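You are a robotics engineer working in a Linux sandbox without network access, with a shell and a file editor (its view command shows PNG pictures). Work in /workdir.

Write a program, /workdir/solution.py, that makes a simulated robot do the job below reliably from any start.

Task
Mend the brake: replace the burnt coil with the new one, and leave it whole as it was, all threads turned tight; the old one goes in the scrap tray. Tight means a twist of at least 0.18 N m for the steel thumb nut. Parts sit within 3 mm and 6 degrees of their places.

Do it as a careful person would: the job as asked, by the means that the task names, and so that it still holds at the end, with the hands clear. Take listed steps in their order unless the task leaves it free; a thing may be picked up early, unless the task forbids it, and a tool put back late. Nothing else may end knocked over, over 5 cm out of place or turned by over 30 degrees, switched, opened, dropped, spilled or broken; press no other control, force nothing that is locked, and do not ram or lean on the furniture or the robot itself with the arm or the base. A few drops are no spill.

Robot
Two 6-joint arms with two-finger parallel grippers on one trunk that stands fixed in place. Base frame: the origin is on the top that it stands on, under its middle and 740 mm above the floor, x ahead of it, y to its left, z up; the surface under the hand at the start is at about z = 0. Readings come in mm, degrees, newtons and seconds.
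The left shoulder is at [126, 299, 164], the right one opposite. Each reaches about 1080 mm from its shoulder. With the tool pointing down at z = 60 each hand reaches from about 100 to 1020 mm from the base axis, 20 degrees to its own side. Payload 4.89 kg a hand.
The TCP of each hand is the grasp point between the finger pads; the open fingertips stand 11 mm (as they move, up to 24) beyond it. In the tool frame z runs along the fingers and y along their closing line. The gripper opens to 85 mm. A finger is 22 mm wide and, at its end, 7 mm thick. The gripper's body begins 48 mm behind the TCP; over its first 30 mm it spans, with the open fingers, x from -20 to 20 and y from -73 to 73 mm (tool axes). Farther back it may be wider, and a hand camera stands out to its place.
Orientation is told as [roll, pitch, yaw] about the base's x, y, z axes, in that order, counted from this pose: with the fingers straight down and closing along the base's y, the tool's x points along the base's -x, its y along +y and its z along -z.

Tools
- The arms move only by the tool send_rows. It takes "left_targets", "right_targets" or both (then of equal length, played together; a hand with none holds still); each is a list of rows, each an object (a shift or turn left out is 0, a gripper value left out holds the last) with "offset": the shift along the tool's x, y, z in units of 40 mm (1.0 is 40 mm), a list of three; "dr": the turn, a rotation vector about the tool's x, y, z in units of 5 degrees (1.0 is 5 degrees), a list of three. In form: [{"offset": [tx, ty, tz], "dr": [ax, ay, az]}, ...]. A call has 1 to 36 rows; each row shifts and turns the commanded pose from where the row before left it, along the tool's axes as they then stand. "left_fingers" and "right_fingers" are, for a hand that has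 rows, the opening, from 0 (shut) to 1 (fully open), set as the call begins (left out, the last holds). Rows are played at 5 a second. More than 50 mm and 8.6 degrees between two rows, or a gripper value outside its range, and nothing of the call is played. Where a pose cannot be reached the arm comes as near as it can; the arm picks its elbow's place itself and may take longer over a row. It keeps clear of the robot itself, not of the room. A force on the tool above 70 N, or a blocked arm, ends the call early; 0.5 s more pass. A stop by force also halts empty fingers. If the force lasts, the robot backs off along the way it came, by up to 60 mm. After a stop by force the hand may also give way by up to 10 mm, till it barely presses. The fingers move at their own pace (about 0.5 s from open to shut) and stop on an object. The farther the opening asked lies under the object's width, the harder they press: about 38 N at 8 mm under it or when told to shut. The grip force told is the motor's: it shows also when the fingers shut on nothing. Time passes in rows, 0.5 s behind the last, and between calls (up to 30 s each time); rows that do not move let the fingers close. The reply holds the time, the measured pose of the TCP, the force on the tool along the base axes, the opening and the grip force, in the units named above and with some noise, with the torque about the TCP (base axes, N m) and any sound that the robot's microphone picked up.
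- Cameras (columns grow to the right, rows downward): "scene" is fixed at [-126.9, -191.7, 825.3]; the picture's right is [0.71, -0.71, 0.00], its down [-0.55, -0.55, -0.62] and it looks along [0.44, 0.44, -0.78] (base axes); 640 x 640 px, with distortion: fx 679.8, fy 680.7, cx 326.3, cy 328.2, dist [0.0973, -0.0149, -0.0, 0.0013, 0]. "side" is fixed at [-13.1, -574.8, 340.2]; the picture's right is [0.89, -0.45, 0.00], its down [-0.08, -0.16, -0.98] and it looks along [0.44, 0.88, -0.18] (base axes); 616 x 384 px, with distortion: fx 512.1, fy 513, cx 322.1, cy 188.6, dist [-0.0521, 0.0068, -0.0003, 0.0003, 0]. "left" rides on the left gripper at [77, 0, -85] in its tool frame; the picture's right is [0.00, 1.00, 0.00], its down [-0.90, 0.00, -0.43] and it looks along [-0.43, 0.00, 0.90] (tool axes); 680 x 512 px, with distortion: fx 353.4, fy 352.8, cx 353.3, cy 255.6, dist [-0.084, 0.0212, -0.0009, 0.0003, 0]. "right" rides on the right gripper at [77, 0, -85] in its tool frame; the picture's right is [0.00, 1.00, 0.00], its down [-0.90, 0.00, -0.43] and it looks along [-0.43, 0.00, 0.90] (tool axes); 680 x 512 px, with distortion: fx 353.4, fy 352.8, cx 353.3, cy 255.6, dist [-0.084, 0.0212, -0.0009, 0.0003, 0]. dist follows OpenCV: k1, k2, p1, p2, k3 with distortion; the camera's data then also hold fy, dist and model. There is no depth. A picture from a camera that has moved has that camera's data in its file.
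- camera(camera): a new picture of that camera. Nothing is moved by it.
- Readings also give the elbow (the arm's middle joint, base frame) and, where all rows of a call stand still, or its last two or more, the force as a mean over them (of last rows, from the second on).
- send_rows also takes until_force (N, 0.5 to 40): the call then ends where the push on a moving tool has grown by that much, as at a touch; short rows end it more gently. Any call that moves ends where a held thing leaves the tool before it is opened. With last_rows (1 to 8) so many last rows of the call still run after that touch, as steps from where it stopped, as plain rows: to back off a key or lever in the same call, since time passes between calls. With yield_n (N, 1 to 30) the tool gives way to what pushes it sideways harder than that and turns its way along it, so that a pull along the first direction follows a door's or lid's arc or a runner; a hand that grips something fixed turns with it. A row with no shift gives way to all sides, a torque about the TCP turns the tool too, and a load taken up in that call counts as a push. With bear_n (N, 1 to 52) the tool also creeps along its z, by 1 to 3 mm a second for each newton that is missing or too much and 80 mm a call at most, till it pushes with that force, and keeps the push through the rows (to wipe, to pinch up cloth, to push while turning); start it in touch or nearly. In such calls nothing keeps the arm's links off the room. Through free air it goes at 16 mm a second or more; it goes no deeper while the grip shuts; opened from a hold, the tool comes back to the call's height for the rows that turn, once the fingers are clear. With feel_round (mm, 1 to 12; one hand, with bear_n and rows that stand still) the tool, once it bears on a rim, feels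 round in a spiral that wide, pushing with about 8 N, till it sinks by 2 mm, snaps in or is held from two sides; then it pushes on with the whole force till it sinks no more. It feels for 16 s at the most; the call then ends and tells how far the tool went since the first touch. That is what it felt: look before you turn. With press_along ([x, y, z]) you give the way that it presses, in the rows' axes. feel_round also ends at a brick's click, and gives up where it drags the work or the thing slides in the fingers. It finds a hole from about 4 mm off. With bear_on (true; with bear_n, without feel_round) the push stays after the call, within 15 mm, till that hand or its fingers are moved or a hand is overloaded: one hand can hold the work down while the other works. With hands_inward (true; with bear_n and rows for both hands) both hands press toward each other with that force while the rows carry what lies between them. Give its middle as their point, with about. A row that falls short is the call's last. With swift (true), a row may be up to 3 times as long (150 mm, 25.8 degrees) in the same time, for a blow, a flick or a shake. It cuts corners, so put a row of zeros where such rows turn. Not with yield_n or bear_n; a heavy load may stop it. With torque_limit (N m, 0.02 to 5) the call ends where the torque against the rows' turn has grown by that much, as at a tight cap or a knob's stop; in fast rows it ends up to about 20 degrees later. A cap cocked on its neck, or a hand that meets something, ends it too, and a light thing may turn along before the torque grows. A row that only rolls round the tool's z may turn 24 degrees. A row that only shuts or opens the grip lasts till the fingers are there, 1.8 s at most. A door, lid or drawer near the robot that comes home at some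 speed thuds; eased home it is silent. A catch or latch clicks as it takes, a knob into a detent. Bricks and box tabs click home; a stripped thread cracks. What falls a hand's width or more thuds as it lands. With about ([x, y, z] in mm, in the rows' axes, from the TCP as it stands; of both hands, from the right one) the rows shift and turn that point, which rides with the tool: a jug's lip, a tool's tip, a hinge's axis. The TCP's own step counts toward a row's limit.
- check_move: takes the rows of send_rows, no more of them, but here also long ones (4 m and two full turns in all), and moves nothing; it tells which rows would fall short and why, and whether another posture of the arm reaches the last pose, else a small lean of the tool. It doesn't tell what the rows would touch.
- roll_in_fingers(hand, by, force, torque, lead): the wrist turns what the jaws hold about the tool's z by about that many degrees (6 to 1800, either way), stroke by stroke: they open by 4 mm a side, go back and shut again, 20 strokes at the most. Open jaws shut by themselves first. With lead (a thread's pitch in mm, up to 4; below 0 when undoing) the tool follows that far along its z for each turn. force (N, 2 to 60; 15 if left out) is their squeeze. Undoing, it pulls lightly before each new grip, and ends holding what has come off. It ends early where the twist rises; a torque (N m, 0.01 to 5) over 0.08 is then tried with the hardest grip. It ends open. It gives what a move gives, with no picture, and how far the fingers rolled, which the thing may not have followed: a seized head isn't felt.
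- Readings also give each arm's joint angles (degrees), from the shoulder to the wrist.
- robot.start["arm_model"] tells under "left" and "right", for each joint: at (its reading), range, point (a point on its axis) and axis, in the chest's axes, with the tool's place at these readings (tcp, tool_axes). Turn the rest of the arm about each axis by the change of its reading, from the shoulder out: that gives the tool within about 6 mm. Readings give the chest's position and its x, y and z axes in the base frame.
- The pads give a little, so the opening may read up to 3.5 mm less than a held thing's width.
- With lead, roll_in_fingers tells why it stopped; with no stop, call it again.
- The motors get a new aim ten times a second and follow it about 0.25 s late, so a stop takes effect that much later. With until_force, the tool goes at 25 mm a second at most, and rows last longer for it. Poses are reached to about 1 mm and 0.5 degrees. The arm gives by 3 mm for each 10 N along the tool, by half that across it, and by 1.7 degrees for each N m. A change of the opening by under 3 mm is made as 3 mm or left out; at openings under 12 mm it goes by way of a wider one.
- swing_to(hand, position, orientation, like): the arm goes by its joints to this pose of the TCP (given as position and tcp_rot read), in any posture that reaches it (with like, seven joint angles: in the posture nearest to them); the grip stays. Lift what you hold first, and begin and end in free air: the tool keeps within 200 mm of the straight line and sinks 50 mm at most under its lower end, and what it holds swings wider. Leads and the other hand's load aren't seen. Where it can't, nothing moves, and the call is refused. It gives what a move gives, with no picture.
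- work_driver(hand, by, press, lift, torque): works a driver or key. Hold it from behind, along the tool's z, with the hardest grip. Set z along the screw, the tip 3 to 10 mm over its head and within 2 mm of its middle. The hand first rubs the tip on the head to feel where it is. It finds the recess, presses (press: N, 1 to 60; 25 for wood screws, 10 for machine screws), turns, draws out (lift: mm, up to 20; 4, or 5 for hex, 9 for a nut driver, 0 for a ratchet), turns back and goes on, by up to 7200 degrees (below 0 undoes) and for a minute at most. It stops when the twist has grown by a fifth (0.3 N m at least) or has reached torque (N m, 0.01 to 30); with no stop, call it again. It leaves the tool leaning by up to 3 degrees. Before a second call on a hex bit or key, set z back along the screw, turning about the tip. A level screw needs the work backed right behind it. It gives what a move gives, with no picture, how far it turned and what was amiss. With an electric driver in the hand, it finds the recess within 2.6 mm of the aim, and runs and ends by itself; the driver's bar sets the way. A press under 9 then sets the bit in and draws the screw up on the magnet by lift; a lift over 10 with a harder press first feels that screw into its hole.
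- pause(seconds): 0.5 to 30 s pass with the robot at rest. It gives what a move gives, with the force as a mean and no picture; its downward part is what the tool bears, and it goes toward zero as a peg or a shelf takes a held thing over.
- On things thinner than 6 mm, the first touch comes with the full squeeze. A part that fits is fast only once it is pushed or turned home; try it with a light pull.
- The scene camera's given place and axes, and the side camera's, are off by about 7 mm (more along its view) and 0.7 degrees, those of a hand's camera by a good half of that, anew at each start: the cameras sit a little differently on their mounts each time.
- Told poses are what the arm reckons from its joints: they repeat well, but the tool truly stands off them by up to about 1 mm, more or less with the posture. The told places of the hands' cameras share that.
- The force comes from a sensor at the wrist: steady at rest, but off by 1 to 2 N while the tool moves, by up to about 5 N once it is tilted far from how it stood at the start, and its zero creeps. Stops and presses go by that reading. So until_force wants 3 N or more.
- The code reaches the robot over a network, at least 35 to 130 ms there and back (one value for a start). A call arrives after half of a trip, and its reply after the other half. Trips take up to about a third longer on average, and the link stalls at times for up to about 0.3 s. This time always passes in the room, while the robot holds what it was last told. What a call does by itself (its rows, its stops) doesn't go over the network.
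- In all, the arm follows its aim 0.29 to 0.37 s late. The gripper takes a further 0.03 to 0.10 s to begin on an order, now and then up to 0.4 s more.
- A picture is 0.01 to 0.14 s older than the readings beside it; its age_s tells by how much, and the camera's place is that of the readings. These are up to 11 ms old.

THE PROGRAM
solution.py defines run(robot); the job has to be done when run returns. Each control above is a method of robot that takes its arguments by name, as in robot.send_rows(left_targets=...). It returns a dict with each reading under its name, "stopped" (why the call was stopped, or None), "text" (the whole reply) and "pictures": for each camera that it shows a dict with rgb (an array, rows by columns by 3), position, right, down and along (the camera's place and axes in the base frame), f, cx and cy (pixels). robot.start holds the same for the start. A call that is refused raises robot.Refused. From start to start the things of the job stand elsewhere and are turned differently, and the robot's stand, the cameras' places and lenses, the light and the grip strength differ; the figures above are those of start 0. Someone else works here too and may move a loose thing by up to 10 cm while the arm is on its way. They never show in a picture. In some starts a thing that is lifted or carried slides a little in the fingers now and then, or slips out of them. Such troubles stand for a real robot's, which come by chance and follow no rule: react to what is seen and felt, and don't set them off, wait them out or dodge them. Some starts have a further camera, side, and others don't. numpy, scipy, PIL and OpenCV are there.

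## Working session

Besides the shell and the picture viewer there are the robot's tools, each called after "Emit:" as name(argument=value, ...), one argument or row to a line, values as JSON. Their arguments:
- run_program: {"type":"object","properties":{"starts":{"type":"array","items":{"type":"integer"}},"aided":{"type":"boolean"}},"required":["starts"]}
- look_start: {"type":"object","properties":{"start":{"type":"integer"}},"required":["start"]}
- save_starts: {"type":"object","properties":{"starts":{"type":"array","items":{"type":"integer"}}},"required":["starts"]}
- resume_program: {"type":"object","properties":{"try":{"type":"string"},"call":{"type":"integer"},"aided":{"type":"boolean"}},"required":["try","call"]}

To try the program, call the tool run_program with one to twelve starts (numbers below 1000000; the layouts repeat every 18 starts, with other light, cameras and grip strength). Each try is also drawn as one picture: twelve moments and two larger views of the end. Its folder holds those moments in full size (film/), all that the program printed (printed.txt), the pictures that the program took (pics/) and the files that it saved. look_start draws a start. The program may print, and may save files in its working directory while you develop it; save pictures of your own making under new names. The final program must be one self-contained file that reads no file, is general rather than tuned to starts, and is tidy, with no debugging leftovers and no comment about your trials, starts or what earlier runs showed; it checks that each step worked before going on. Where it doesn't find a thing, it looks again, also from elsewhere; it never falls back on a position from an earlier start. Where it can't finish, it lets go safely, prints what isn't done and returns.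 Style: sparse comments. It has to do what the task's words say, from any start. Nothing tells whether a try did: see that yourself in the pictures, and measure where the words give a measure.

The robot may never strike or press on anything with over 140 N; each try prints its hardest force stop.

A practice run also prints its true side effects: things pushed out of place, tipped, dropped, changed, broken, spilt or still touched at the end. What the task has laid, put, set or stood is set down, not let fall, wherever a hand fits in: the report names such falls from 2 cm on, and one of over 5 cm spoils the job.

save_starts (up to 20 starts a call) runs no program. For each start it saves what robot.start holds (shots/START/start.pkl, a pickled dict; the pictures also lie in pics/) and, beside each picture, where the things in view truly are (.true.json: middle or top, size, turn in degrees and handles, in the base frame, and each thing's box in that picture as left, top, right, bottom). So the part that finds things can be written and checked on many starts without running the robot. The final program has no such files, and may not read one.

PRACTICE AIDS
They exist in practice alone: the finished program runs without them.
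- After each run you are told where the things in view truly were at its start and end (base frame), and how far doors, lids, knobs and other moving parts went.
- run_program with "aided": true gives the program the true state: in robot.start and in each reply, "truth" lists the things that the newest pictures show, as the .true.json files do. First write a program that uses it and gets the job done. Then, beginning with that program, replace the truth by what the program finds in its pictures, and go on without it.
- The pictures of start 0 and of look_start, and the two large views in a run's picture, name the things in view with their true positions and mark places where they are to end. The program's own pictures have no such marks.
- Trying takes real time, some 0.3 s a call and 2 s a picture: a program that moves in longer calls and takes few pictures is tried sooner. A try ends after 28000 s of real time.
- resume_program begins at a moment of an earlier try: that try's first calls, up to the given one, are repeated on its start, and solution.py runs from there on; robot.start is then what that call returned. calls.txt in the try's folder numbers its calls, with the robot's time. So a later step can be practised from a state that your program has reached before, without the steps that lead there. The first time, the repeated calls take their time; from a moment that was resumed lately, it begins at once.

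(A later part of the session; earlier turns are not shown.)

```bash
cd /workdir && ls && wc -l src/*.py && cat build.sh
```

```text
build.sh
d0.npy
follow.pkl
fp.pkl
held.pkl
lib0.py
mont.py
moved.py
odd.sh
pairs.pkl
pics
resc.sh
runs
shots
show.py
slides.py
solution.py
src
src_v2
start0
t1.py
t2.py
t3.py
t30.py
t31.py
t32.py
t33.py
t34.py
t35.py
t36.py
t4.py
t5.py
t6.py
t7.py
t8.py
t9.py
tl.py
v
vis0.py
  208 src/1_arm.py
  422 src/2_vision.py
  689 src/3_job.py
   94 src/dev_hooks.py
  447 src/old_job1.py
   20 src/t_reach.py
   18 src/t_survey.py
   13 src/x.py
   31 src/x_toss.py
 1942 total
#!/bin/sh
# usage: build.sh [dev [extra files]]
cd /workdir
if [ "$1" = dev ]; then shift; cat src/1_arm.py src/2_vision.py src/3_job.py "$@" src/dev_hooks.py > solution.py
else cat src/1_arm.py src/2_vision.py src/3_job.py > solution.py; fi
python -c "import ast;ast.parse(open('solution.py').read())"
```

```bash
cd /workdir && cat src/3_job.py | head -520
```

```text
CARRY = 138.0
PITCHES = (-30, -15, 0, 15, 30, 50)
LEFT_PARK = (([480, 560, 480], 0), ([250, 790, 540], 60), ([-50, 800, 560], 120), ([-292, 652, 560], 165))
STATIONS = ([300, -120, 320], [420, 70, 370], [300, 250, 320], [400, 380, 380], [400, -220, 380], [230, 70, 360])
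STRAIGHT_DOWN = 25.0
WORKSPACE = (300.0, 100.0), 450.0
THREAD = 6.0
TORQUES = (0.3, 0.23)


class Part:
    """`colour` is that of a part's top and `body` that of all of it, where they differ.
    `tips` is how high over its foot the fingertips grip it, `aside` how far from its middle."""

    def __init__(self, name, shape, colour, width, seat, tips, aside=0.0, body=None):
        self.name, self.shape, self.colour, self.body, self.width = name, shape, colour, body or colour, width
        self.seat, self.tips, self.aside = Pose(seat), tips, aside
        self.pose = self.held = self.marks = self.parked_yaw = None
        self.seated, self.fallen = True, False
        self.leans = (0, -10, 10, -18, 18) if shape.height > 20 else (0,)
        self.opening = width + 16

    @property
    def middle(self):
        return self.pose.apply(self.shape.middle)

    @property
    def carry(self):
        return CARRY + 45 * self.fallen

    @property
    def axis(self):
        """The direction across which the jaws have to close."""
        return self.pose.axes[:, 0 if self.shape is BRIDGE else 2]

    def grip(self, angles):
        """Where the TCP has to be to grip the part, with the pads' lower corners clear of what it lies on."""
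        axes = tool_axes(angles)
        slant, waist = abs(axes[2, 0]), self.middle - axes[:, 0] * self.aside
        spare = waist[2] - self.pose.apply(self.shape.corners)[:, 2].min() - (1.5 if self.fallen else self.tips)
        shift = np.clip(11 - spare / (slant - axes[2, 2]), 0, 7) if slant > 0.4 else 0
        depth = min((spare - (11 - shift) * slant) / -axes[2, 2], 9)
        return waist + axes[:, 2] * (depth - tip_reach(self.width)) + axes[:, 0] * np.sign(axes[2, 0]) * shift

    def carrier(self, place, angles):
        """Where the TCP has to be for the held part to stand at this place."""
        pose = Pose(np.zeros(3), tool_axes(angles)) @ self.held
        return place - at_height(pose.apply(self.shape.middle), pose.apply(self.shape.corners)[:, 2].min())

    def righting(self, axis):
        """The tool's pitch at which the part is upright, given its axis in the tool's frame."""
        pitch = float(np.degrees(np.arctan2(axis[0], -axis[2])))
        return wrap(pitch + 90, 180) if self.shape is BRIDGE else pitch

    @property
    def pitch(self):
        return self.righting(self.held.axes[:, 0 if self.shape is BRIDGE else 2])


def gripper_balls(width):
    """The open gripper, its camera and the wrist as balls (x, y, z, radius) in the tool's frame."""
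    tip = tip_reach(width)
    fingers = [(x, side * y, z, r) for side in (-1, 1)
               for x, y, z, r in ((-6, width / 2 + 4, tip - 5, 7), (6, width / 2 + 4, tip - 5, 7),
                                  (0, width / 2 + 8, tip - 25, 14), (0, width / 2 + 18, tip - 48, 19), (0, 48, -62, 26))]
    return np.array(fingers + [(77, 0, -95, 38), (0, 0, -95, 48), (0, 0, -165, 52), (0, 0, -265, 110)], float)


def clearance(balls, columns):
    apart = balls[:, None, :3] - columns
    apart[..., 2] = apart[..., 2].clip(0)
    return float((np.linalg.norm(apart, axis=2) - balls[:, 3:]).min())


def room(width, place, angles, columns):
    """How much room the hand has there at this opening."""
    balls = gripper_balls(width)
    balls[:, :3] = Pose(place, tool_axes(angles)).apply(balls[:, :3])
    return clearance(balls, columns)


class Job:
    def __init__(self, robot):
        self.robot, self.arm = robot, Arm(robot, "right")
        self.error = np.zeros(6)
        self.nuts = [Part("thumb nut", NUT, "steel", 26, (x, 0, 78), 2.5) for x in (-STUD_X, STUD_X)]
        self.bridge = Part("bridge", BRIDGE, "orange", 19.5, (0, 0, 68), 2.0, aside=27.0)
        self.disc = Part("brake disc", DISC, "brown", 54, (0, 0, 54), 2.5)
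        self.shell = Part("coil shell", SHELL, "steel", 57, (0, 0, 20), 10)
        self.burnt = Part("burnt coil", COIL, "burnt", 48, (0, 0, 20), 8)
        self.coil = Part("new coil", COIL, "white", 47, (0, 0, 20), 8, body="wound")
        self.coil.seated = False
        self.parts = self.nuts + [self.bridge, self.disc, self.shell, self.burnt, self.coil]
        self.brake = self.tray = self.over_tray = self.load = self.fixtures = self.spots = None
        self.first_sights = []
        self.level = 0.0

    # Moving

    def go(self, place=None, angles=None, **how):
        """Like Arm.attempt, but it notices when the load is lost."""
        cause = self.arm.attempt(place, angles, **how)
        if self.load and (cause == "dropped" or self.arm.width < 5):
            part, self.load = self.load, None
            part.pose, part.seated, part.fallen = self.arm.pose @ part.held, False, True
            raise Dropped(f"the {part.name} slipped out of the fingers")
        return cause

    def move(self, place=None, angles=None, **how):
        cause = self.go(place, angles, **how)
        if cause:
            raise Trouble(f"a move ended early ({cause})")

    def rise(self, height=CARRY, **how):
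        if self.arm.place[2] < height - 2:
            self.move(at_height(self.arm.place, height), step=16, **how)

    def hover(self, place, angles, height=CARRY, **how):
        self.rise(min(height, CARRY))
        self.move(at_height(place, height), angles, step=30, rest=2, **how)

    def lower(self, place, angles=None, beyond=5.0):
        """Down to a place, the last of the way slowly. Returns how far over it the tool touched something."""
        cause = None
        for height, step, force in ((max(self.arm.place[2] - 20 - place[2], 8), 5, 6), (8, 5, 6), (-beyond, 1.5, 4)):
            if not cause and self.arm.place[2] > place[2] + height + 1:
                cause = self.go(place + height * UP, angles, step=step, until_force=force)
        if cause not in (None, "touch"):
            raise Trouble(f"a move ended early ({cause})")
        return self.arm.pose.place[2] - place[2] if cause else None

    def can_work(self, place, angles, margin=5, height=CARRY):
        ways = ((0, 0, 0), (1, 1, 0), (-1, 1, 0), (-1, -1, 0), (1, -1, -0.5))
        return self.arm.reaches((at_height(self.arm.place, max(CARRY, self.arm.place[2])), self.arm.angles),
                                (at_height(place, height), angles),
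                                *[(place + np.multiply(way, margin), angles) for way in ways])

    def yaws(self, first, period):
        """The yaws in the wrist's range, nearest to the present one first."""
        heading = self.arm.heading
        yaws = [yaw for yaw in first + period * np.arange(-720 // period, 720 // period) if abs(yaw - heading) < 190]
        return sorted(yaws, key=lambda yaw: abs(yaw - self.arm.yaw) + 2 * max(0, abs(yaw - heading) - 120))

    # Seeing

    def look(self):
        picture = self.robot.camera(camera="right")["pictures"]["right"]
        return View(picture, self.arm.pose, self.arm.width, self.error)

    def overviews(self, stations):
        """Looks straight down from each of these places that is in reach."""
        angles = [0, STRAIGHT_DOWN, 0]
        for station in stations:
            self.rise()
            if self.arm.reaches((station, angles)):
                self.hover(station, angles, station[2], width=None if self.load else FULL_OPEN)
                yield self.look()

    def batches(self, views):
        """These views, then one overview after another."""
        return chain([views], ([view] for view in self.overviews(STATIONS[::-1])))

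    def views_round(self, centre):
        """Slanting views of a place, from as many sides as can be reached."""
        views, first = [], self.arm.heading - 150
        for yaw in first + 60 * np.arange(6)[::1 if self.arm.yaw < self.arm.heading else -1]:
            angles = upright(yaw)
            for back in (95, 50, 0):
                place = at_height(centre, 150) + tool_axes(angles)[:, 0] * back
                if room(FULL_OPEN, place, angles, self.fixtures) > 0 and self.arm.reaches((place, angles)):
                    self.hover(place, angles, 150, width=FULL_OPEN)
                    views.append(self.look())
                    break
        return views

    def survey(self):
        self.move(at_height(self.arm.place, 360))
        left = Arm(self.robot, "left")
        for place, yaw in LEFT_PARK:
            with suppress(self.robot.Refused):
                left.swing(place, yaw)
        views, rough = [], (0, None)
        for view in self.overviews(STATIONS):
            views.append(view)
            rough = best([rough] + find_long(view, BRAKE, 0, 78, *WORKSPACE, 10))
            if len(views) > 2 and rough[0] > 0.45:
                break
        else:
            raise Trouble("the brake was not found")
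        close = self.measure_brake(rough[1])
        for view in views:
            view.correct(self.error)
            self.first_sights.append((view.tool.place, view.clutter()))
        for part in self.parts:
            part.pose = self.brake @ part.seat
        self.find_tray(views)
        if not any(self.sight(self.coil, batch, *WORKSPACE) for batch in self.batches(views)):
            raise Trouble("the new coil was not found")
        self.map_bench(views + close)

    def measure_brake(self, rough):
        """Measures the brake and how the camera is seated, from close views all round."""
        for turn in (0, 30):
            views = []
            for angles, height in [([0, STRAIGHT_DOWN, turn], 170)] + [(upright(yaw + turn), 150) for yaw in (-90, 0, 180, 90)]:
                if self.arm.reaches((at_height(rough.place, height), angles)):
                    self.hover(rough.place, angles, height)
                    views.append(self.look())
            if len(views) > 2:
                pose, error = calibrate(views, rough, self.error)
                if min(view.score(BRAKE, pose) for view in views) > 0.4:
                    self.brake, self.level, self.error = Pose(pose.place, turned(pose.yaw)), pose.place[2], error
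                    return views
        raise Trouble("the brake could not be measured")

    def find_tray(self, views):
        for batch in self.batches(views):
            score, pose = best(find_tray(view, self.level, *WORKSPACE) for view in batch)
            if score > 0.6:
                self.tray = pose
                return
        raise Trouble("the scrap tray was not found")

    def map_bench(self, views):
        """Notes where the bench is bare, and takes all that is not known as rising steeply."""
        plane = grid(*WORKSPACE, 5, self.level)
        bare = np.any([view.has_colour("bench", plane)[0] for view in views], 0)
        known = np.linalg.norm(plane - self.coil.pose.place, axis=2) < 55
        for pose, half in ((self.brake, (95, 55)), (self.tray, TRAY_HALF)):
            known |= (np.abs(pose.inverse().apply(plane))[..., :2] < np.add(half, 20)).all(2)
        square = np.ones((3, 3), np.uint8)
        taken = cv2.morphologyEx((~bare & ~known).astype(np.uint8), cv2.MORPH_OPEN, square)
        inward = 5 * cv2.distanceTransform(taken, cv2.DIST_L2, 3)[::2, ::2]
        self.fixtures = (plane[::2, ::2] + 2 * inward[..., None] * UP)[(inward > 0) & (inward < 140)]
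        self.spots = plane[::2, ::2][inward == 0]

    def columns(self, but):
        """All that stands on the bench, as points of its top."""
        brake = np.array([(x, y, 10) for x in np.linspace(-95, 95, 33) for y in np.linspace(-55, 55, 19)], float)
        brake[(np.abs(brake[:, :2]) < (78, 38)).all(1), 2] = 20
        posts = [arc(x, 0, z, radius, 8)[:, :3] for x, z, radius in
                 ((0, 50, 9), (0, PIN_TOP, 4), (-STUD_X, 68, 7), (STUD_X, 68, 7), (-STUD_X, STUD_TOP, 3), (STUD_X, STUD_TOP, 3))]
        tray = np.array([(x, y, TRAY_HEIGHT) for x in np.linspace(-63, 63, 19) for y in np.linspace(-58, 58, 17)])
        tray[(np.abs(tray[:, :2]) < TRAY_HALF - 4).all(1), 2] = TRAY_FLOOR
        parts = [part.pose.apply(np.vstack([part.shape.outline[::2, :3], part.shape.face[::3]]))
                 for part in self.parts if part is not but]
        return np.vstack([self.fixtures, self.brake.apply(np.vstack([brake] + posts)), self.tray.apply(tray)] + parts)

    def is_twin(self, part, pose):
        """Whether another part of the same shape is known to be there."""
        return any(np.linalg.norm(pose.apply(part.shape.middle) - other.middle) < 10
                   for other in self.parts if other is not part and other.shape is part.shape)

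    def sight(self, part, views, centre, reach):
        """Whether the part is seen standing on the bench; if so, notes where."""
        found, around = [], arc(0, 0, 0, part.width / 2 + 14, 24)[:, :3]
        for view in views:
            if part is self.bridge:
                found += find_long(view, BRIDGE, self.level, self.level + 10, centre, reach + 70, 6)
            else:
                found += [(score, pose) for score, pose in find_ring(view, part.shape, part.colour, self.level, centre, reach)
                          if view.colour_share("bench", pose.apply(around)) > 0.3]
        found = [(score - gap(pose.place, centre) / 2000, pose) for score, pose in found
                 if score > 0.5 and not self.is_twin(part, pose)]
        if found:
            pose = best(found)[1]
            turn = wrap(pose.yaw - part.pose.yaw, 180) if part is self.bridge else 0
            part.pose = Pose(pose.place, turned(part.pose.yaw + turn))
        return bool(found)

    def places_to_look(self, part):
        """Where the part was last, where its colour shows on what was bare bench, the brake and the tray."""
        yield part.middle
        for station, clutter in sorted(self.first_sights, key=lambda sight: gap(sight[0], part.middle)):
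            for view in self.overviews([station]):
                view.hidden |= clutter
                for other in self.parts:
                    if other is not part:
                        view.hide(other.pose.apply(other.shape.corners * 1.15))
                yield from (patch[0] for patch in patches(view, part.body, self.level + 15, *WORKSPACE, 50)[:3])
        yield from self.brake.apply([(-STUD_X, 0, 0), (STUD_X, 0, 0)])
        yield self.tray.place

    def track_down(self, part):
        """Finds a part, however it lies."""
        found, visited = (0.32, None), []
        for place in self.places_to_look(part):
            if all(gap(place, other) > 45 for other in visited):
                visited.append(place)
                views = self.views_round(place)
                if len(views) > 1:
                    found = best([found] + [(score, pose) for score, pose in
                                            find_fallen(views, part.shape, part.body, at_height(place, self.level), 105)
                                            if not self.is_twin(part, pose)])
            if found[0] > 0.42:
                break
        if found[1] is None:
            raise Trouble(f"the {part.name} was not found")
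        part.pose, part.parked_yaw = found[1], None
        if part.pose.tilt > 90 and not part.shape.hub:
            part.pose = part.pose @ Pose(UP * part.shape.height, DOWN)

    def study_grip(self, part):
        """Notes how a part that still stands lies in the fingers. Returns whether it is seen there."""
        view = self.look()
        tool, held = view.tool, view.tool.inverse() @ part.pose
        held.place[1] = 0
        if part is self.bridge:
            held.axes = turned(-wrap(held.yaw, 180)) @ held.axes
        shifts = np.array([tool.axes @ (x, y, 0) for x in np.arange(-9, 9, 0.25) for y in np.arange(-1, 1.1, 0.25)])
        seen = fit([view], part.shape, best_shifts(view, part.shape, tool @ held, shifts)[0][1], [2, 2, 0, 0, 0, 2])
        ahead, clear = tool.inverse().apply(seen.place)[0], view.score(part.shape, seen) > 0.4
        if clear and abs(ahead - held.place[0]) > 1.5:
            held.place[0] = ahead
        part.held, part.marks = held, Marks(view, part.shape, seen, held)
        return clear

    # Handling

    def plan_grip(self, part):
        """The tool's angles for gripping a part: in reach, and as clear of other things as may be."""
        if part.seated:
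            options = [upright(yaw) for yaw in self.yaws(self.brake.yaw, 180)]
        else:
            yaws = self.yaws(part.pose.yaw, 180) if part is self.bridge else self.yaws(part.parked_yaw or 0, 15)
            if part.parked_yaw is not None:
                yaws.sort(key=lambda yaw: abs(yaw - part.parked_yaw))
            columns = self.columns(part)
            options = sorted((np.array([0, pitch, yaw]) for pitch in part.leans for yaw in yaws),
                             key=lambda a: abs(a[1]) / 2 - min(room(part.opening, part.grip(a), a, columns), 8))
        for angles in options:
            if self.can_work(part.grip(angles), angles):
                return angles
        raise Trouble(f"the {part.name} is out of reach")

    def plan_rescue(self, part, failed):
        """The tool's angles for gripping a fallen part so that it can be turned upright, or at least moved."""
        columns = self.columns(part)

        def cost(angles):
            axis = part.axis @ tool_axes(angles)
            skew, pitch = np.degrees(np.arcsin(min(abs(axis[1]), 1))), part.righting(axis)
            left_over = abs(pitch - np.clip(pitch, PITCHES[0], PITCHES[-1]))
            if part is self.bridge:
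                hold = 2 * skew + abs(pitch) / 2
            else:
                hold = min(skew + left_over / 4, 130 - skew) + abs(angles[1]) / 10
            return (hold - 3 * min(room(part.opening - 4, part.grip(angles), angles, columns), 5)
                    + 30 * sum(abs(wrap(angles[2] - yaw, 180)) < 20 for yaw in failed))

        yaws = self.yaws(np.degrees(np.arctan2(part.axis[1], part.axis[0])), 15)
        for angles in sorted((np.array([0, pitch, yaw]) for pitch in PITCHES for yaw in yaws), key=cost)[:60]:
            if self.can_work(part.grip(angles), angles, 8, part.carry):
                return angles
        raise Trouble(f"the {part.name} lies out of reach")

    def stand_up(self, part):
        """Finds a fallen part and stands it on the bench, turning it as far as the hand can at each grip."""
        failed = []
        for _ in range(10):
            self.track_down(part)
            if part.pose.tilt < 5 and abs(part.pose.place[2] - self.level) < 3:
                part.pose, part.fallen = Pose(at_height(part.pose.place, self.level), turned(part.pose.yaw)), False
                return
            angles = self.plan_rescue(part, failed)
            self.hover(part.grip(angles), angles, part.carry, width=part.opening - 4)
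            over = self.lower(part.grip(angles), beyond=0)
            if over is None or over < 6:
                self.go(self.arm.place + UP * (over is not None))
                self.go(width=0, rest=3)
                if self.arm.width > 6:
                    part.held, self.load, failed = self.arm.pose.inverse() @ part.pose, part, []
                    self.lift()
                    self.park(part)
                    continue
                self.go(width=part.opening - 4, rest=2)
            self.rise(part.carry)
            failed.append(angles[2])
        raise Trouble(f"the {part.name} could not be stood up")

    def take(self, part):
        """Grips a standing part and lifts it."""
        for attempt in range(8):
            if part.fallen:
                self.stand_up(part)
            angles = self.plan_grip(part)
            self.hover(part.grip(angles), angles, width=part.opening)
            if not part.seated:
                last = part.pose.place
                part.fallen = not self.sight(part, [self.look()], last, 120)
                if part.fallen or gap(last, part.pose.place) > 8:
                    continue
                if part is self.bridge:
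                    angles[2] += wrap(part.pose.yaw - angles[2], 180)
            if self.lower(part.grip(angles), angles, beyond=0) is None:
                self.go(width=0, rest=3)
                if -4.5 < self.arm.width - part.width < 2.5 and (self.study_grip(part) or part.seated):
                    self.load, part.seated = part, False
                    self.lift()
                    return
                self.go(width=part.opening, rest=2)
            self.rise()
            if attempt:
                part.seated, part.fallen = False, True
        raise Trouble(f"the {part.name} could not be gripped")

    def lift(self):
        self.move(self.arm.place + 12 * UP, step=4)
        self.rise(self.load.carry)

    def let_go(self, level):
        part, self.load = self.load, None
        pose = self.arm.pose @ part.held
        part.pose = Pose(at_height(pose.apply(part.shape.middle), level), turned(pose.yaw))
        if part.fallen:
            self.move(width=self.arm.width + 10, rest=2)
            self.move(self.arm.place - 30 * self.arm.pose.axes[:, 2], step=8)
        else:
            self.move(width=part.opening, rest=2)
        self.rise(part.carry, rest=2)

    def free_spots(self, part):
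        """Places on the bench where the held part and the hand have room, nearest first."""
        columns = self.columns(part)
        if not self.coil.seated and part is not self.coil:
            columns = np.vstack([columns, self.coil.pose.apply(arc(0, 0, 30, 45, 24)[:, :3])])
        body = part.held.apply(part.shape.corners[::4])
        on_edge = part is self.bridge and self.arm.width < 14
        yaws = self.yaws(self.arm.yaw, 45)[:8 if part.fallen else 5]
        for spot in sorted(self.spots, key=lambda spot: gap(spot, self.brake.place + [40, 0, 0])):
            distances = np.linalg.norm(columns[:, :2] - spot[:2], axis=1)
            if spot[0] < 110 or distances.min() < (45 if part.fallen else 30):
                continue
            near = columns[distances < 380]
            for yaw in yaws:
                angles = np.array([35 * on_edge, np.clip(part.pitch, PITCHES[0], PITCHES[-1]), yaw])
                place = part.carrier(spot, angles)
                balls = np.c_[Pose(place, tool_axes(angles)).apply(body), np.zeros(len(body))]
                if clearance(balls, near) > 22 and room(part.opening, place, angles, near) > 15:
                    if self.can_work(place, angles, 25, part.carry):
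                        yield spot, angles
                    break

    def look_past(self, part):
        """Notes how the held part has slid in the fingers, and returns the view without it."""
        view = self.look()
        if not part.fallen:
            held = part.marks.follow(view, UP * (tip_reach(part.width) - 6))
            part.held, part.fallen = held or part.held, held is None
        view.hide((view.tool @ part.held).apply(part.shape.middle + (part.shape.corners - part.shape.middle)
                                                * (1.5 if part.fallen else 1.15)))
        return view

    def park(self, part):
        """Sets the held part down on a bare piece of the bench."""
        for _ in range(6):
            self.rise(part.carry)
            spot, angles = next(self.free_spots(part), (None, None))
            if spot is None:
                break
            self.hover(part.carrier(spot, angles), angles, part.carry)
            view = self.look_past(part)
            outline = (part.shape.corners - part.shape.middle) @ (view.tool.axes @ part.held.axes).T
            bare, seen = view.has_colour("bench", np.vstack([spot + outline[::2] * [k, k, 0] for k in (0.5, 1, 1.25)]))
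            if (seen & ~bare).sum() < 6:
                over = self.lower(part.carrier(spot, angles), beyond=15)
                if over is not None and over < (25 if part.fallen else 8):
                    part.parked_yaw = angles[2]
                    self.let_go(self.level)
                    return
            self.fixtures = np.vstack([self.fixtures, arc(*spot[:2], 35, 30, 12)[:, :3]])
        raise Trouble(f"no free place was found for the {part.name}")

    def in_tray(self):
        """Whether the burnt coil is seen standing in the tray."""
        self.hover(*self.over_tray, 170, width=FULL_OPEN)
        for batch in self.batches([self.look()]):
            self.find_tray(batch)
            for score, pose in find_ring(batch[0], COIL, self.burnt.colour, self.level + TRAY_FLOOR, self.tray.place, 45):
                if score > 0.4:
                    self.burnt.pose = pose
                    return True
        return False

    def scrap(self, part):
        """Sets the held part down in the tray."""
        for _ in range(6):
            floor = self.tray.place + UP * TRAY_FLOOR
            options = (np.array([0, part.pitch + lean, yaw]) for lean in part.leans for yaw in self.yaws(self.tray.yaw, 45))
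            angles = next((a for a in options if self.can_work(part.carrier(floor, a), a, 5, 170)), None)
            if angles is None:
                raise Trouble("the scrap tray is out of reach")
            self.over_tray = part.carrier(floor, angles), angles
            self.hover(*self.over_tray, 170)
            self.find_tray([self.look_past(part)])
            if gap(self.tray.place, floor) < 15 and self.arm.place[2] < 200:
                over = self.lower(part.carrier(floor, angles), beyond=12)
                if over is not None and over < (25 if part.fallen else 10):
                    self.let_go(floor[2])
                    part.fallen = not self.in_tray()
                    if part.fallen:
                        raise BadGrip("the burnt coil does not stand in the tray")
                    return
        raise Trouble("the burnt coil could not be set down in the tray")

    def fit_in(self, part):
        """Lowers the held part into its seat, feeling for the way in where it lands on a rim."""
        seat = self.brake @ part.seat
        turn = (self.arm.pose @ part.held).yaw - self.arm.yaw
        yaws = sorted(self.yaws(self.brake.yaw, 180), key=lambda yaw: abs(wrap(yaw + turn - seat.yaw)) > 90)
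        options = (np.array([0, part.pitch, yaw]) for yaw in yaws)
        angles = next((a for a in options if self.can_work(part.carrier(seat.place, a), a)), None)
        if angles is None:
            raise BadGrip(f"the {part.name} cannot be brought to its seat")
        for _ in range(2):
            self.hover(part.carrier(seat.place, angles), angles)
            self.look_past(part)
            if part.fallen:
```

```bash
cd /workdir && sed -n 520,700p src/3_job.py
```

```text
            if part.fallen:
                break
            angles[1] = part.pitch
            place = part.carrier(seat.place, angles)
            over = self.lower(place, angles)
            if over is not None and over > 1.5:
                self.arm.feel_round(4)
                over = self.lower(at_height(self.arm.place, place[2]))
            if over is not None and abs(over) < 3.5:
                self.let_go(seat.place[2])
                part.pose, part.seated = seat, True
                return
        raise BadGrip(f"the {part.name} would not go into its seat")

    # Threads

    def stroke_ends(self, place):
        """The yaws between which the wrist can turn at this place."""
        heading = self.arm.heading
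        low, high = (next((heading + way * span for span in (165, 135, 105, 75, 45)
                           if self.arm.reaches((place, upright(heading)), (place, upright(heading + way * span)))), heading)
                     for way in (-1, 1))
        if high - low < 90:
            raise Trouble("there is no room to turn the thumb nut")
        return low, high

    def on_thread(self):
        """Tries with a light pull whether the gripped nut is on its thread."""
        place, height = self.arm.place.copy(), self.arm.pose.place[2]
        self.go(place + 3 * UP, rest=3)
        if self.arm.pose.place[2] - height > 1.5:
            return False
        self.go(place)
        return True

    def regrip(self, nut, place, yaw):
        """Opens, turns back to this yaw and grips the nut again."""
        self.go(width=nut.width + 10, rest=2)
        self.move(place, upright(yaw), turn=23)
        self.arm.place[2] = self.arm.pose.place[2]  # a thread draws the commanded pose along
        self.go(width=0, rest=3)
        if not -4.5 < self.arm.width - nut.width < 2.5:
            raise Trouble("the thumb nut is not between the fingers")

    def unscrew(self, nut):
        """Turns a nut off its stud and lifts it."""
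        self.hover(nut.pose.place, upright(self.yaws(self.brake.yaw, 180)[0]), width=nut.width + 10)
        nut.pose = fit([self.look()], NUT, nut.pose, [1, 1, 0, 0, 0, 0])
        nut.seat.place[:2] = self.brake.inverse().apply(nut.pose.place)[:2]
        start = place = nut.grip(upright(0))
        low, high = self.stroke_ends(place)
        self.move(angles=upright(low), turn=23)
        if self.lower(place, beyond=0) is not None:
            raise Trouble("the fingers do not fit round the thumb nut")
        while place[2] - start[2] < 2 * THREAD:
            self.regrip(nut, place, low)
            place = place + UP * (high - low) / 360
            self.move(place, upright(high), turn=23)
            if not self.on_thread():
                nut.pose = nut.pose.nudged(np.r_[self.arm.pose.place - start, 0, 0, 0])
                self.study_grip(nut)
                self.load, nut.seated = nut, False
                self.rise()
                return
        raise Trouble("the thumb nut would not come off")

    def start_thread(self, nut, place, low, high):
        """Sets the held nut on its stud and gives it a first turn under a light push."""
        for attempt in range(3):
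            self.move(at_height(nut.carrier(place, upright(high)), CARRY), upright(high), rest=2)
            self.look_past(nut)
            if nut.fallen or abs(nut.pitch) > 3.5 or abs(nut.held.place[0]) > 1.5:
                break
            over = self.lower(nut.carrier(place, upright(high)))
            if over is None or abs(over) > 4:
                break
            if over > 1.2 or attempt:
                self.arm.feel_round(2)
            cause = self.go(self.arm.place - 1.5 * UP) or self.go(self.arm.place - UP, upright(low), turn=15, torque_limit=0.15)
            if cause:
                self.move(self.arm.place + UP, upright(high), turn=15)
            if self.on_thread():
                return
            self.rise()
        raise BadGrip("the thumb nut would not start on its thread")

    def screw_on(self, nut):
        """Turns the held nut down its stud and tightens it."""
        seat = self.brake @ nut.seat
        home = seat.place + UP * (nut.tips + tip_reach(nut.width))
        self.hover(seat.place, upright(self.arm.yaw))
        low, high = self.stroke_ends(home)
        self.start_thread(nut, seat.place + THREAD * UP, low, high)
        self.load, nut.pose = None, seat
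        turns = (high - low) / 360
        while turns < 1.5 * THREAD:
            self.regrip(nut, home + UP * max(THREAD - turns, 0), high)
            cause = self.go(self.arm.place - UP * (high - low) / 360, upright(low), turn=23, torque_limit=0.15)
            turns += (high - self.arm.yaw) / 360
            if cause == "twist" and (turns < THREAD - 2 or any(self.arm.roll(90, torque) for torque in TORQUES)):
                break
        self.move(width=nut.width + 10, rest=2)
        self.rise()
        nut.seated = True
        if not THREAD - 2 <= turns < 1.5 * THREAD:
            nut.pose = seat.nudged(np.r_[UP * max(THREAD - turns, 0), 0, 0, 0])
            raise BadGrip("the thumb nut did not come tight where it should")

    # The job

    def bring(self, part, put):
        """Takes a part and puts it somewhere; where it slides or drops on the way, begins again."""
        for _ in range(8):
            try:
                if self.load:
                    self.park(part)
                (self.unscrew if part in self.nuts and part.seated else self.take)(part)
                put(part)
                return
            except (BadGrip, Dropped) as trouble:
                print(trouble)
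        raise Trouble(f"the {part.name} could not be put in its place")

    def inspect(self):
        """Checks that the burnt coil is still in the tray, and the bridge and both nuts where they were."""
        if not self.in_tray():
            self.burnt.fallen = True
            self.bring(self.burnt, self.scrap)
        views = self.views_round(self.brake.place)
        for part in self.nuts + [self.bridge]:
            pose = fit(views, part.shape, part.pose, [2, 2, 2, 0, 0, 1])
            if np.linalg.norm(pose.place - part.pose.place) > 2.5 or max(view.score(part.shape, pose) for view in views) < 0.4:
                raise Trouble(f"the {part.name} is not seen in its place")

    def steps(self):
        yield "finding the brake, the new coil and the tray", self.survey
        for part in self.nuts + [self.bridge, self.disc, self.shell]:
            yield f"taking off the {part.name}", partial(self.bring, part, self.park)
        yield "putting the burnt coil in the tray", partial(self.bring, self.burnt, self.scrap)
        for part in (self.coil, self.shell, self.disc, self.bridge):
            yield f"fitting the {part.name}", partial(self.bring, part, self.fit_in)
        for nut in self.nuts:
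            yield "tightening a thumb nut", partial(self.bring, nut, self.screw_on)
        yield "checking the brake", self.inspect

    def withdraw(self):
        """Sets down what is still held, and takes the hand clear."""
        with suppress(Trouble, self.robot.Refused):
            if self.load:
                self.park(self.load)
        with suppress(Trouble, self.robot.Refused):
            if self.load:
                self.lower(at_height(self.arm.place, self.level))
            self.load = None
            self.go(width=min(self.arm.width + 12, FULL_OPEN), rest=2)
            self.rise(250)


def run(robot):
    job = Job(robot)
    steps = list(job.steps())
    for done, (_, step) in enumerate(steps):
        try:
            step()
        except (Trouble, robot.Refused) as trouble:
            print(f"Stopped: {trouble}. Not done: " + "; ".join(name for name, _ in steps[done:]) + ".")
            break
    else:
        print("The brake is mended.")
    job.withdraw()
```

```bash
cd /workdir && cat src/1_arm.py
```

```text
"""Replace the burnt coil of the spool brake, working with the right arm and its hand camera."""
from contextlib import suppress
from functools import partial
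from itertools import chain

import cv2
import numpy as np
from scipy.ndimage import gaussian_filter, maximum_filter
from scipy.optimize import least_squares
from scipy.spatial.transform import Rotation

FULL_OPEN = 85.0
DOWN = np.diag([-1.0, 1.0, -1.0])
UP = np.array([0.0, 0.0, 1.0])


class Trouble(Exception):
    """A step did not work."""


class Dropped(Trouble):
    """The held part has left the fingers."""


class BadGrip(Trouble):
    """The held part has to be set down and gripped anew."""


def tool_axes(angles):
    return Rotation.from_euler("xyz", angles, degrees=True).as_matrix() @ DOWN


def turned(yaw):
    c, s = np.cos(np.radians(yaw)), np.sin(np.radians(yaw))
    return np.array([[c, -s, 0.0], [s, c, 0.0], [0.0, 0.0, 1.0]])


def upright(yaw):
    return np.array([0.0, 0.0, yaw])


def at_height(point, z):
    return np.array([point[0], point[1], z], float)


def gap(a, b):
    return float(np.hypot(a[0] - b[0], a[1] - b[1]))


def wrap(angle, period=360.0):
    return (angle + period / 2) % period - period / 2


def best(scored):
    return max(scored, key=lambda item: item[0])


def tip_reach(width):
    """How far the fingertips stand beyond the TCP at this opening."""
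    return 24.2 - 57.1 * (1 - np.cos(np.arcsin(width / 114.2 - 0.103)))


class Pose:
    def __init__(self, place, axes=np.eye(3)):
        self.place, self.axes = np.array(place, float), np.array(axes, float)

    def __matmul__(self, other):
        return Pose(self.apply(other.place), self.axes @ other.axes)

    def apply(self, points):
        return np.asarray(points, float) @ self.axes.T + self.place

    def inverse(self):
        return Pose(-self.axes.T @ self.place, self.axes.T)

    def nudged(self, change):
        """Shifted (mm) and turned about its origin (degrees), both along the outer axes."""
        turn = cv2.Rodrigues(np.radians(np.asarray(change[3:], float)))[0]
        return Pose(self.place + change[:3], turn @ self.axes)

    @property
    def yaw(self):
        return float(np.degrees(np.arctan2(self.axes[1, 0], self.axes[0, 0])))

    @property
    def tilt(self):
        return float(np.degrees(np.arccos(np.clip(self.axes[2, 2], -1, 1))))


class Arm:
    """One arm. Rows add to the commanded pose, which is kept here with an unwrapped yaw."""

    def __init__(self, robot, hand):
        self.robot, self.hand, self.state = robot, hand, robot.start
        model = robot.start["arm_model"][hand]
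        self.foot = np.array(model["point"][0][:2]) + robot.start["chest position"][:2]
        self.sense = np.sign(model["axis"][0][2])
        self.sync()

    def read(self, name):
        return np.array(self.state[f"{self.hand}_{name}"], float)

    @property
    def width(self):
        return float(self.read("grip_width"))

    @property
    def pose(self):
        return Pose(self.read("position"), tool_axes(self.read("tcp_rot")))

    @property
    def yaw(self):
        return self.angles[2]

    @property
    def heading(self):
        """The yaw at which the wrist is in the middle of its range."""
        return self.sense * self.read("joint angles")[0]

    def sync(self):
        self.place, self.angles = self.read("position"), self.read("tcp_rot")
        rough = self.heading - self.sense * self.read("joint angles")[6]
        self.angles[2] = rough + wrap(self.angles[2] - rough)
        self.doubt = np.ones(3)

    @staticmethod
    def rows(start, end, step, turn):
        shift, swing = end[0] - start[0], end[1] - start[1]
        count = max(1, int(np.ceil(max(np.linalg.norm(shift) / step, np.linalg.norm(swing) / turn))))
        axes = [tool_axes(start[1] + swing * k / count) for k in range(count + 1)]
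        return [{"offset": (a.T @ shift / count / 40).tolist(),
                 "dr": (Rotation.from_matrix(a.T @ b).as_rotvec(degrees=True) / 5).tolist()}
                for a, b in zip(axes, axes[1:])]

    def reaches(self, *stops):
        """Whether the arm can go through these (place, angles) in turn."""
        path = [(self.place, self.angles)] + [(np.array(p, float), np.array(a, float)) for p, a in stops]
        for scale in (1, 2, 4, 8):
            rows = [row for a, b in zip(path, path[1:]) for row in self.rows(a, b, 30 * scale, 10 * scale)]
            if len(rows) <= 36:
                break
        try:
            reply = self.robot.check_move(**{f"{self.hand}_targets": rows})
        except self.robot.Refused:
            return False
        return "every row is in reach" in reply["text"]

    def attempt(self, place=None, angles=None, step=40, turn=8, width=None, rest=0, **feel):
        """Moves in a straight line. Returns None, or what ended the move early."""
        start = (self.place.copy(), self.angles.copy())
        end = (start[0] if place is None else np.array(place, float),
               start[1] if angles is None else np.array(angles, float))
        rows = self.rows(start, end, step, turn) + [{}] * rest
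        if width is not None:
            feel[f"{self.hand}_fingers"] = float(np.clip(width / FULL_OPEN, 0, 1))
        for first in range(0, len(rows), 36):
            self.state = self.robot.send_rows(**{f"{self.hand}_targets": rows[first:first + 36]}, **feel)
            cause = self.cause()
            if cause == "touch" and np.any(end[0] != start[0]):
                line = end[0] - start[0]
                part = np.clip((self.read("position") - start[0]) @ line / (line @ line), 0, 1)
                self.place, self.angles = start[0] + part * line, start[1] + part * (end[1] - start[1])
            elif cause:
                self.sync()
            if cause:
                return cause
        self.place, self.angles = end[0].copy(), end[1].copy()
        if np.linalg.norm(end[0] - start[0]) > 15:
            self.refine()
        return None

    def refine(self):
        """Each longer move tells a little more of where the commanded pose lies."""
        error = self.read("position") - self.place
        if np.linalg.norm(error) > 3:
            self.sync()
            return
        gain = self.doubt / (self.doubt + 1)
        self.place += gain * error
        self.doubt = self.doubt * (1 - gain) + (0.003, 0.003, 0.3)

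    def cause(self):
        stopped = self.state["stopped"] or ""
        if "as much as was asked" in stopped:
            return "touch"
        if "torque grew" in stopped:
            return "twist"
        if "left the tool" in stopped:
            return "dropped"
        if stopped:
            return stopped
        return "out of reach" if "out of reach" in self.state["text"] else None

    def feel_round(self, reach):
        self.state = self.robot.send_rows(**{f"{self.hand}_targets": [{}] * 3}, bear_n=8, feel_round=reach)
        self.sync()

    def swing(self, place, yaw):
        self.state = self.robot.swing_to(hand=self.hand, position=[float(v) for v in place],
                                         orientation=[0.0, 0.0, float(wrap(yaw))])
        self.sync()

    def roll(self, by, torque):
        self.state = self.robot.roll_in_fingers(hand=self.hand, by=by, force=30, torque=torque, lead=1.0)
        self.sync()
        return "rose to the torque asked" in self.state["text"]
```

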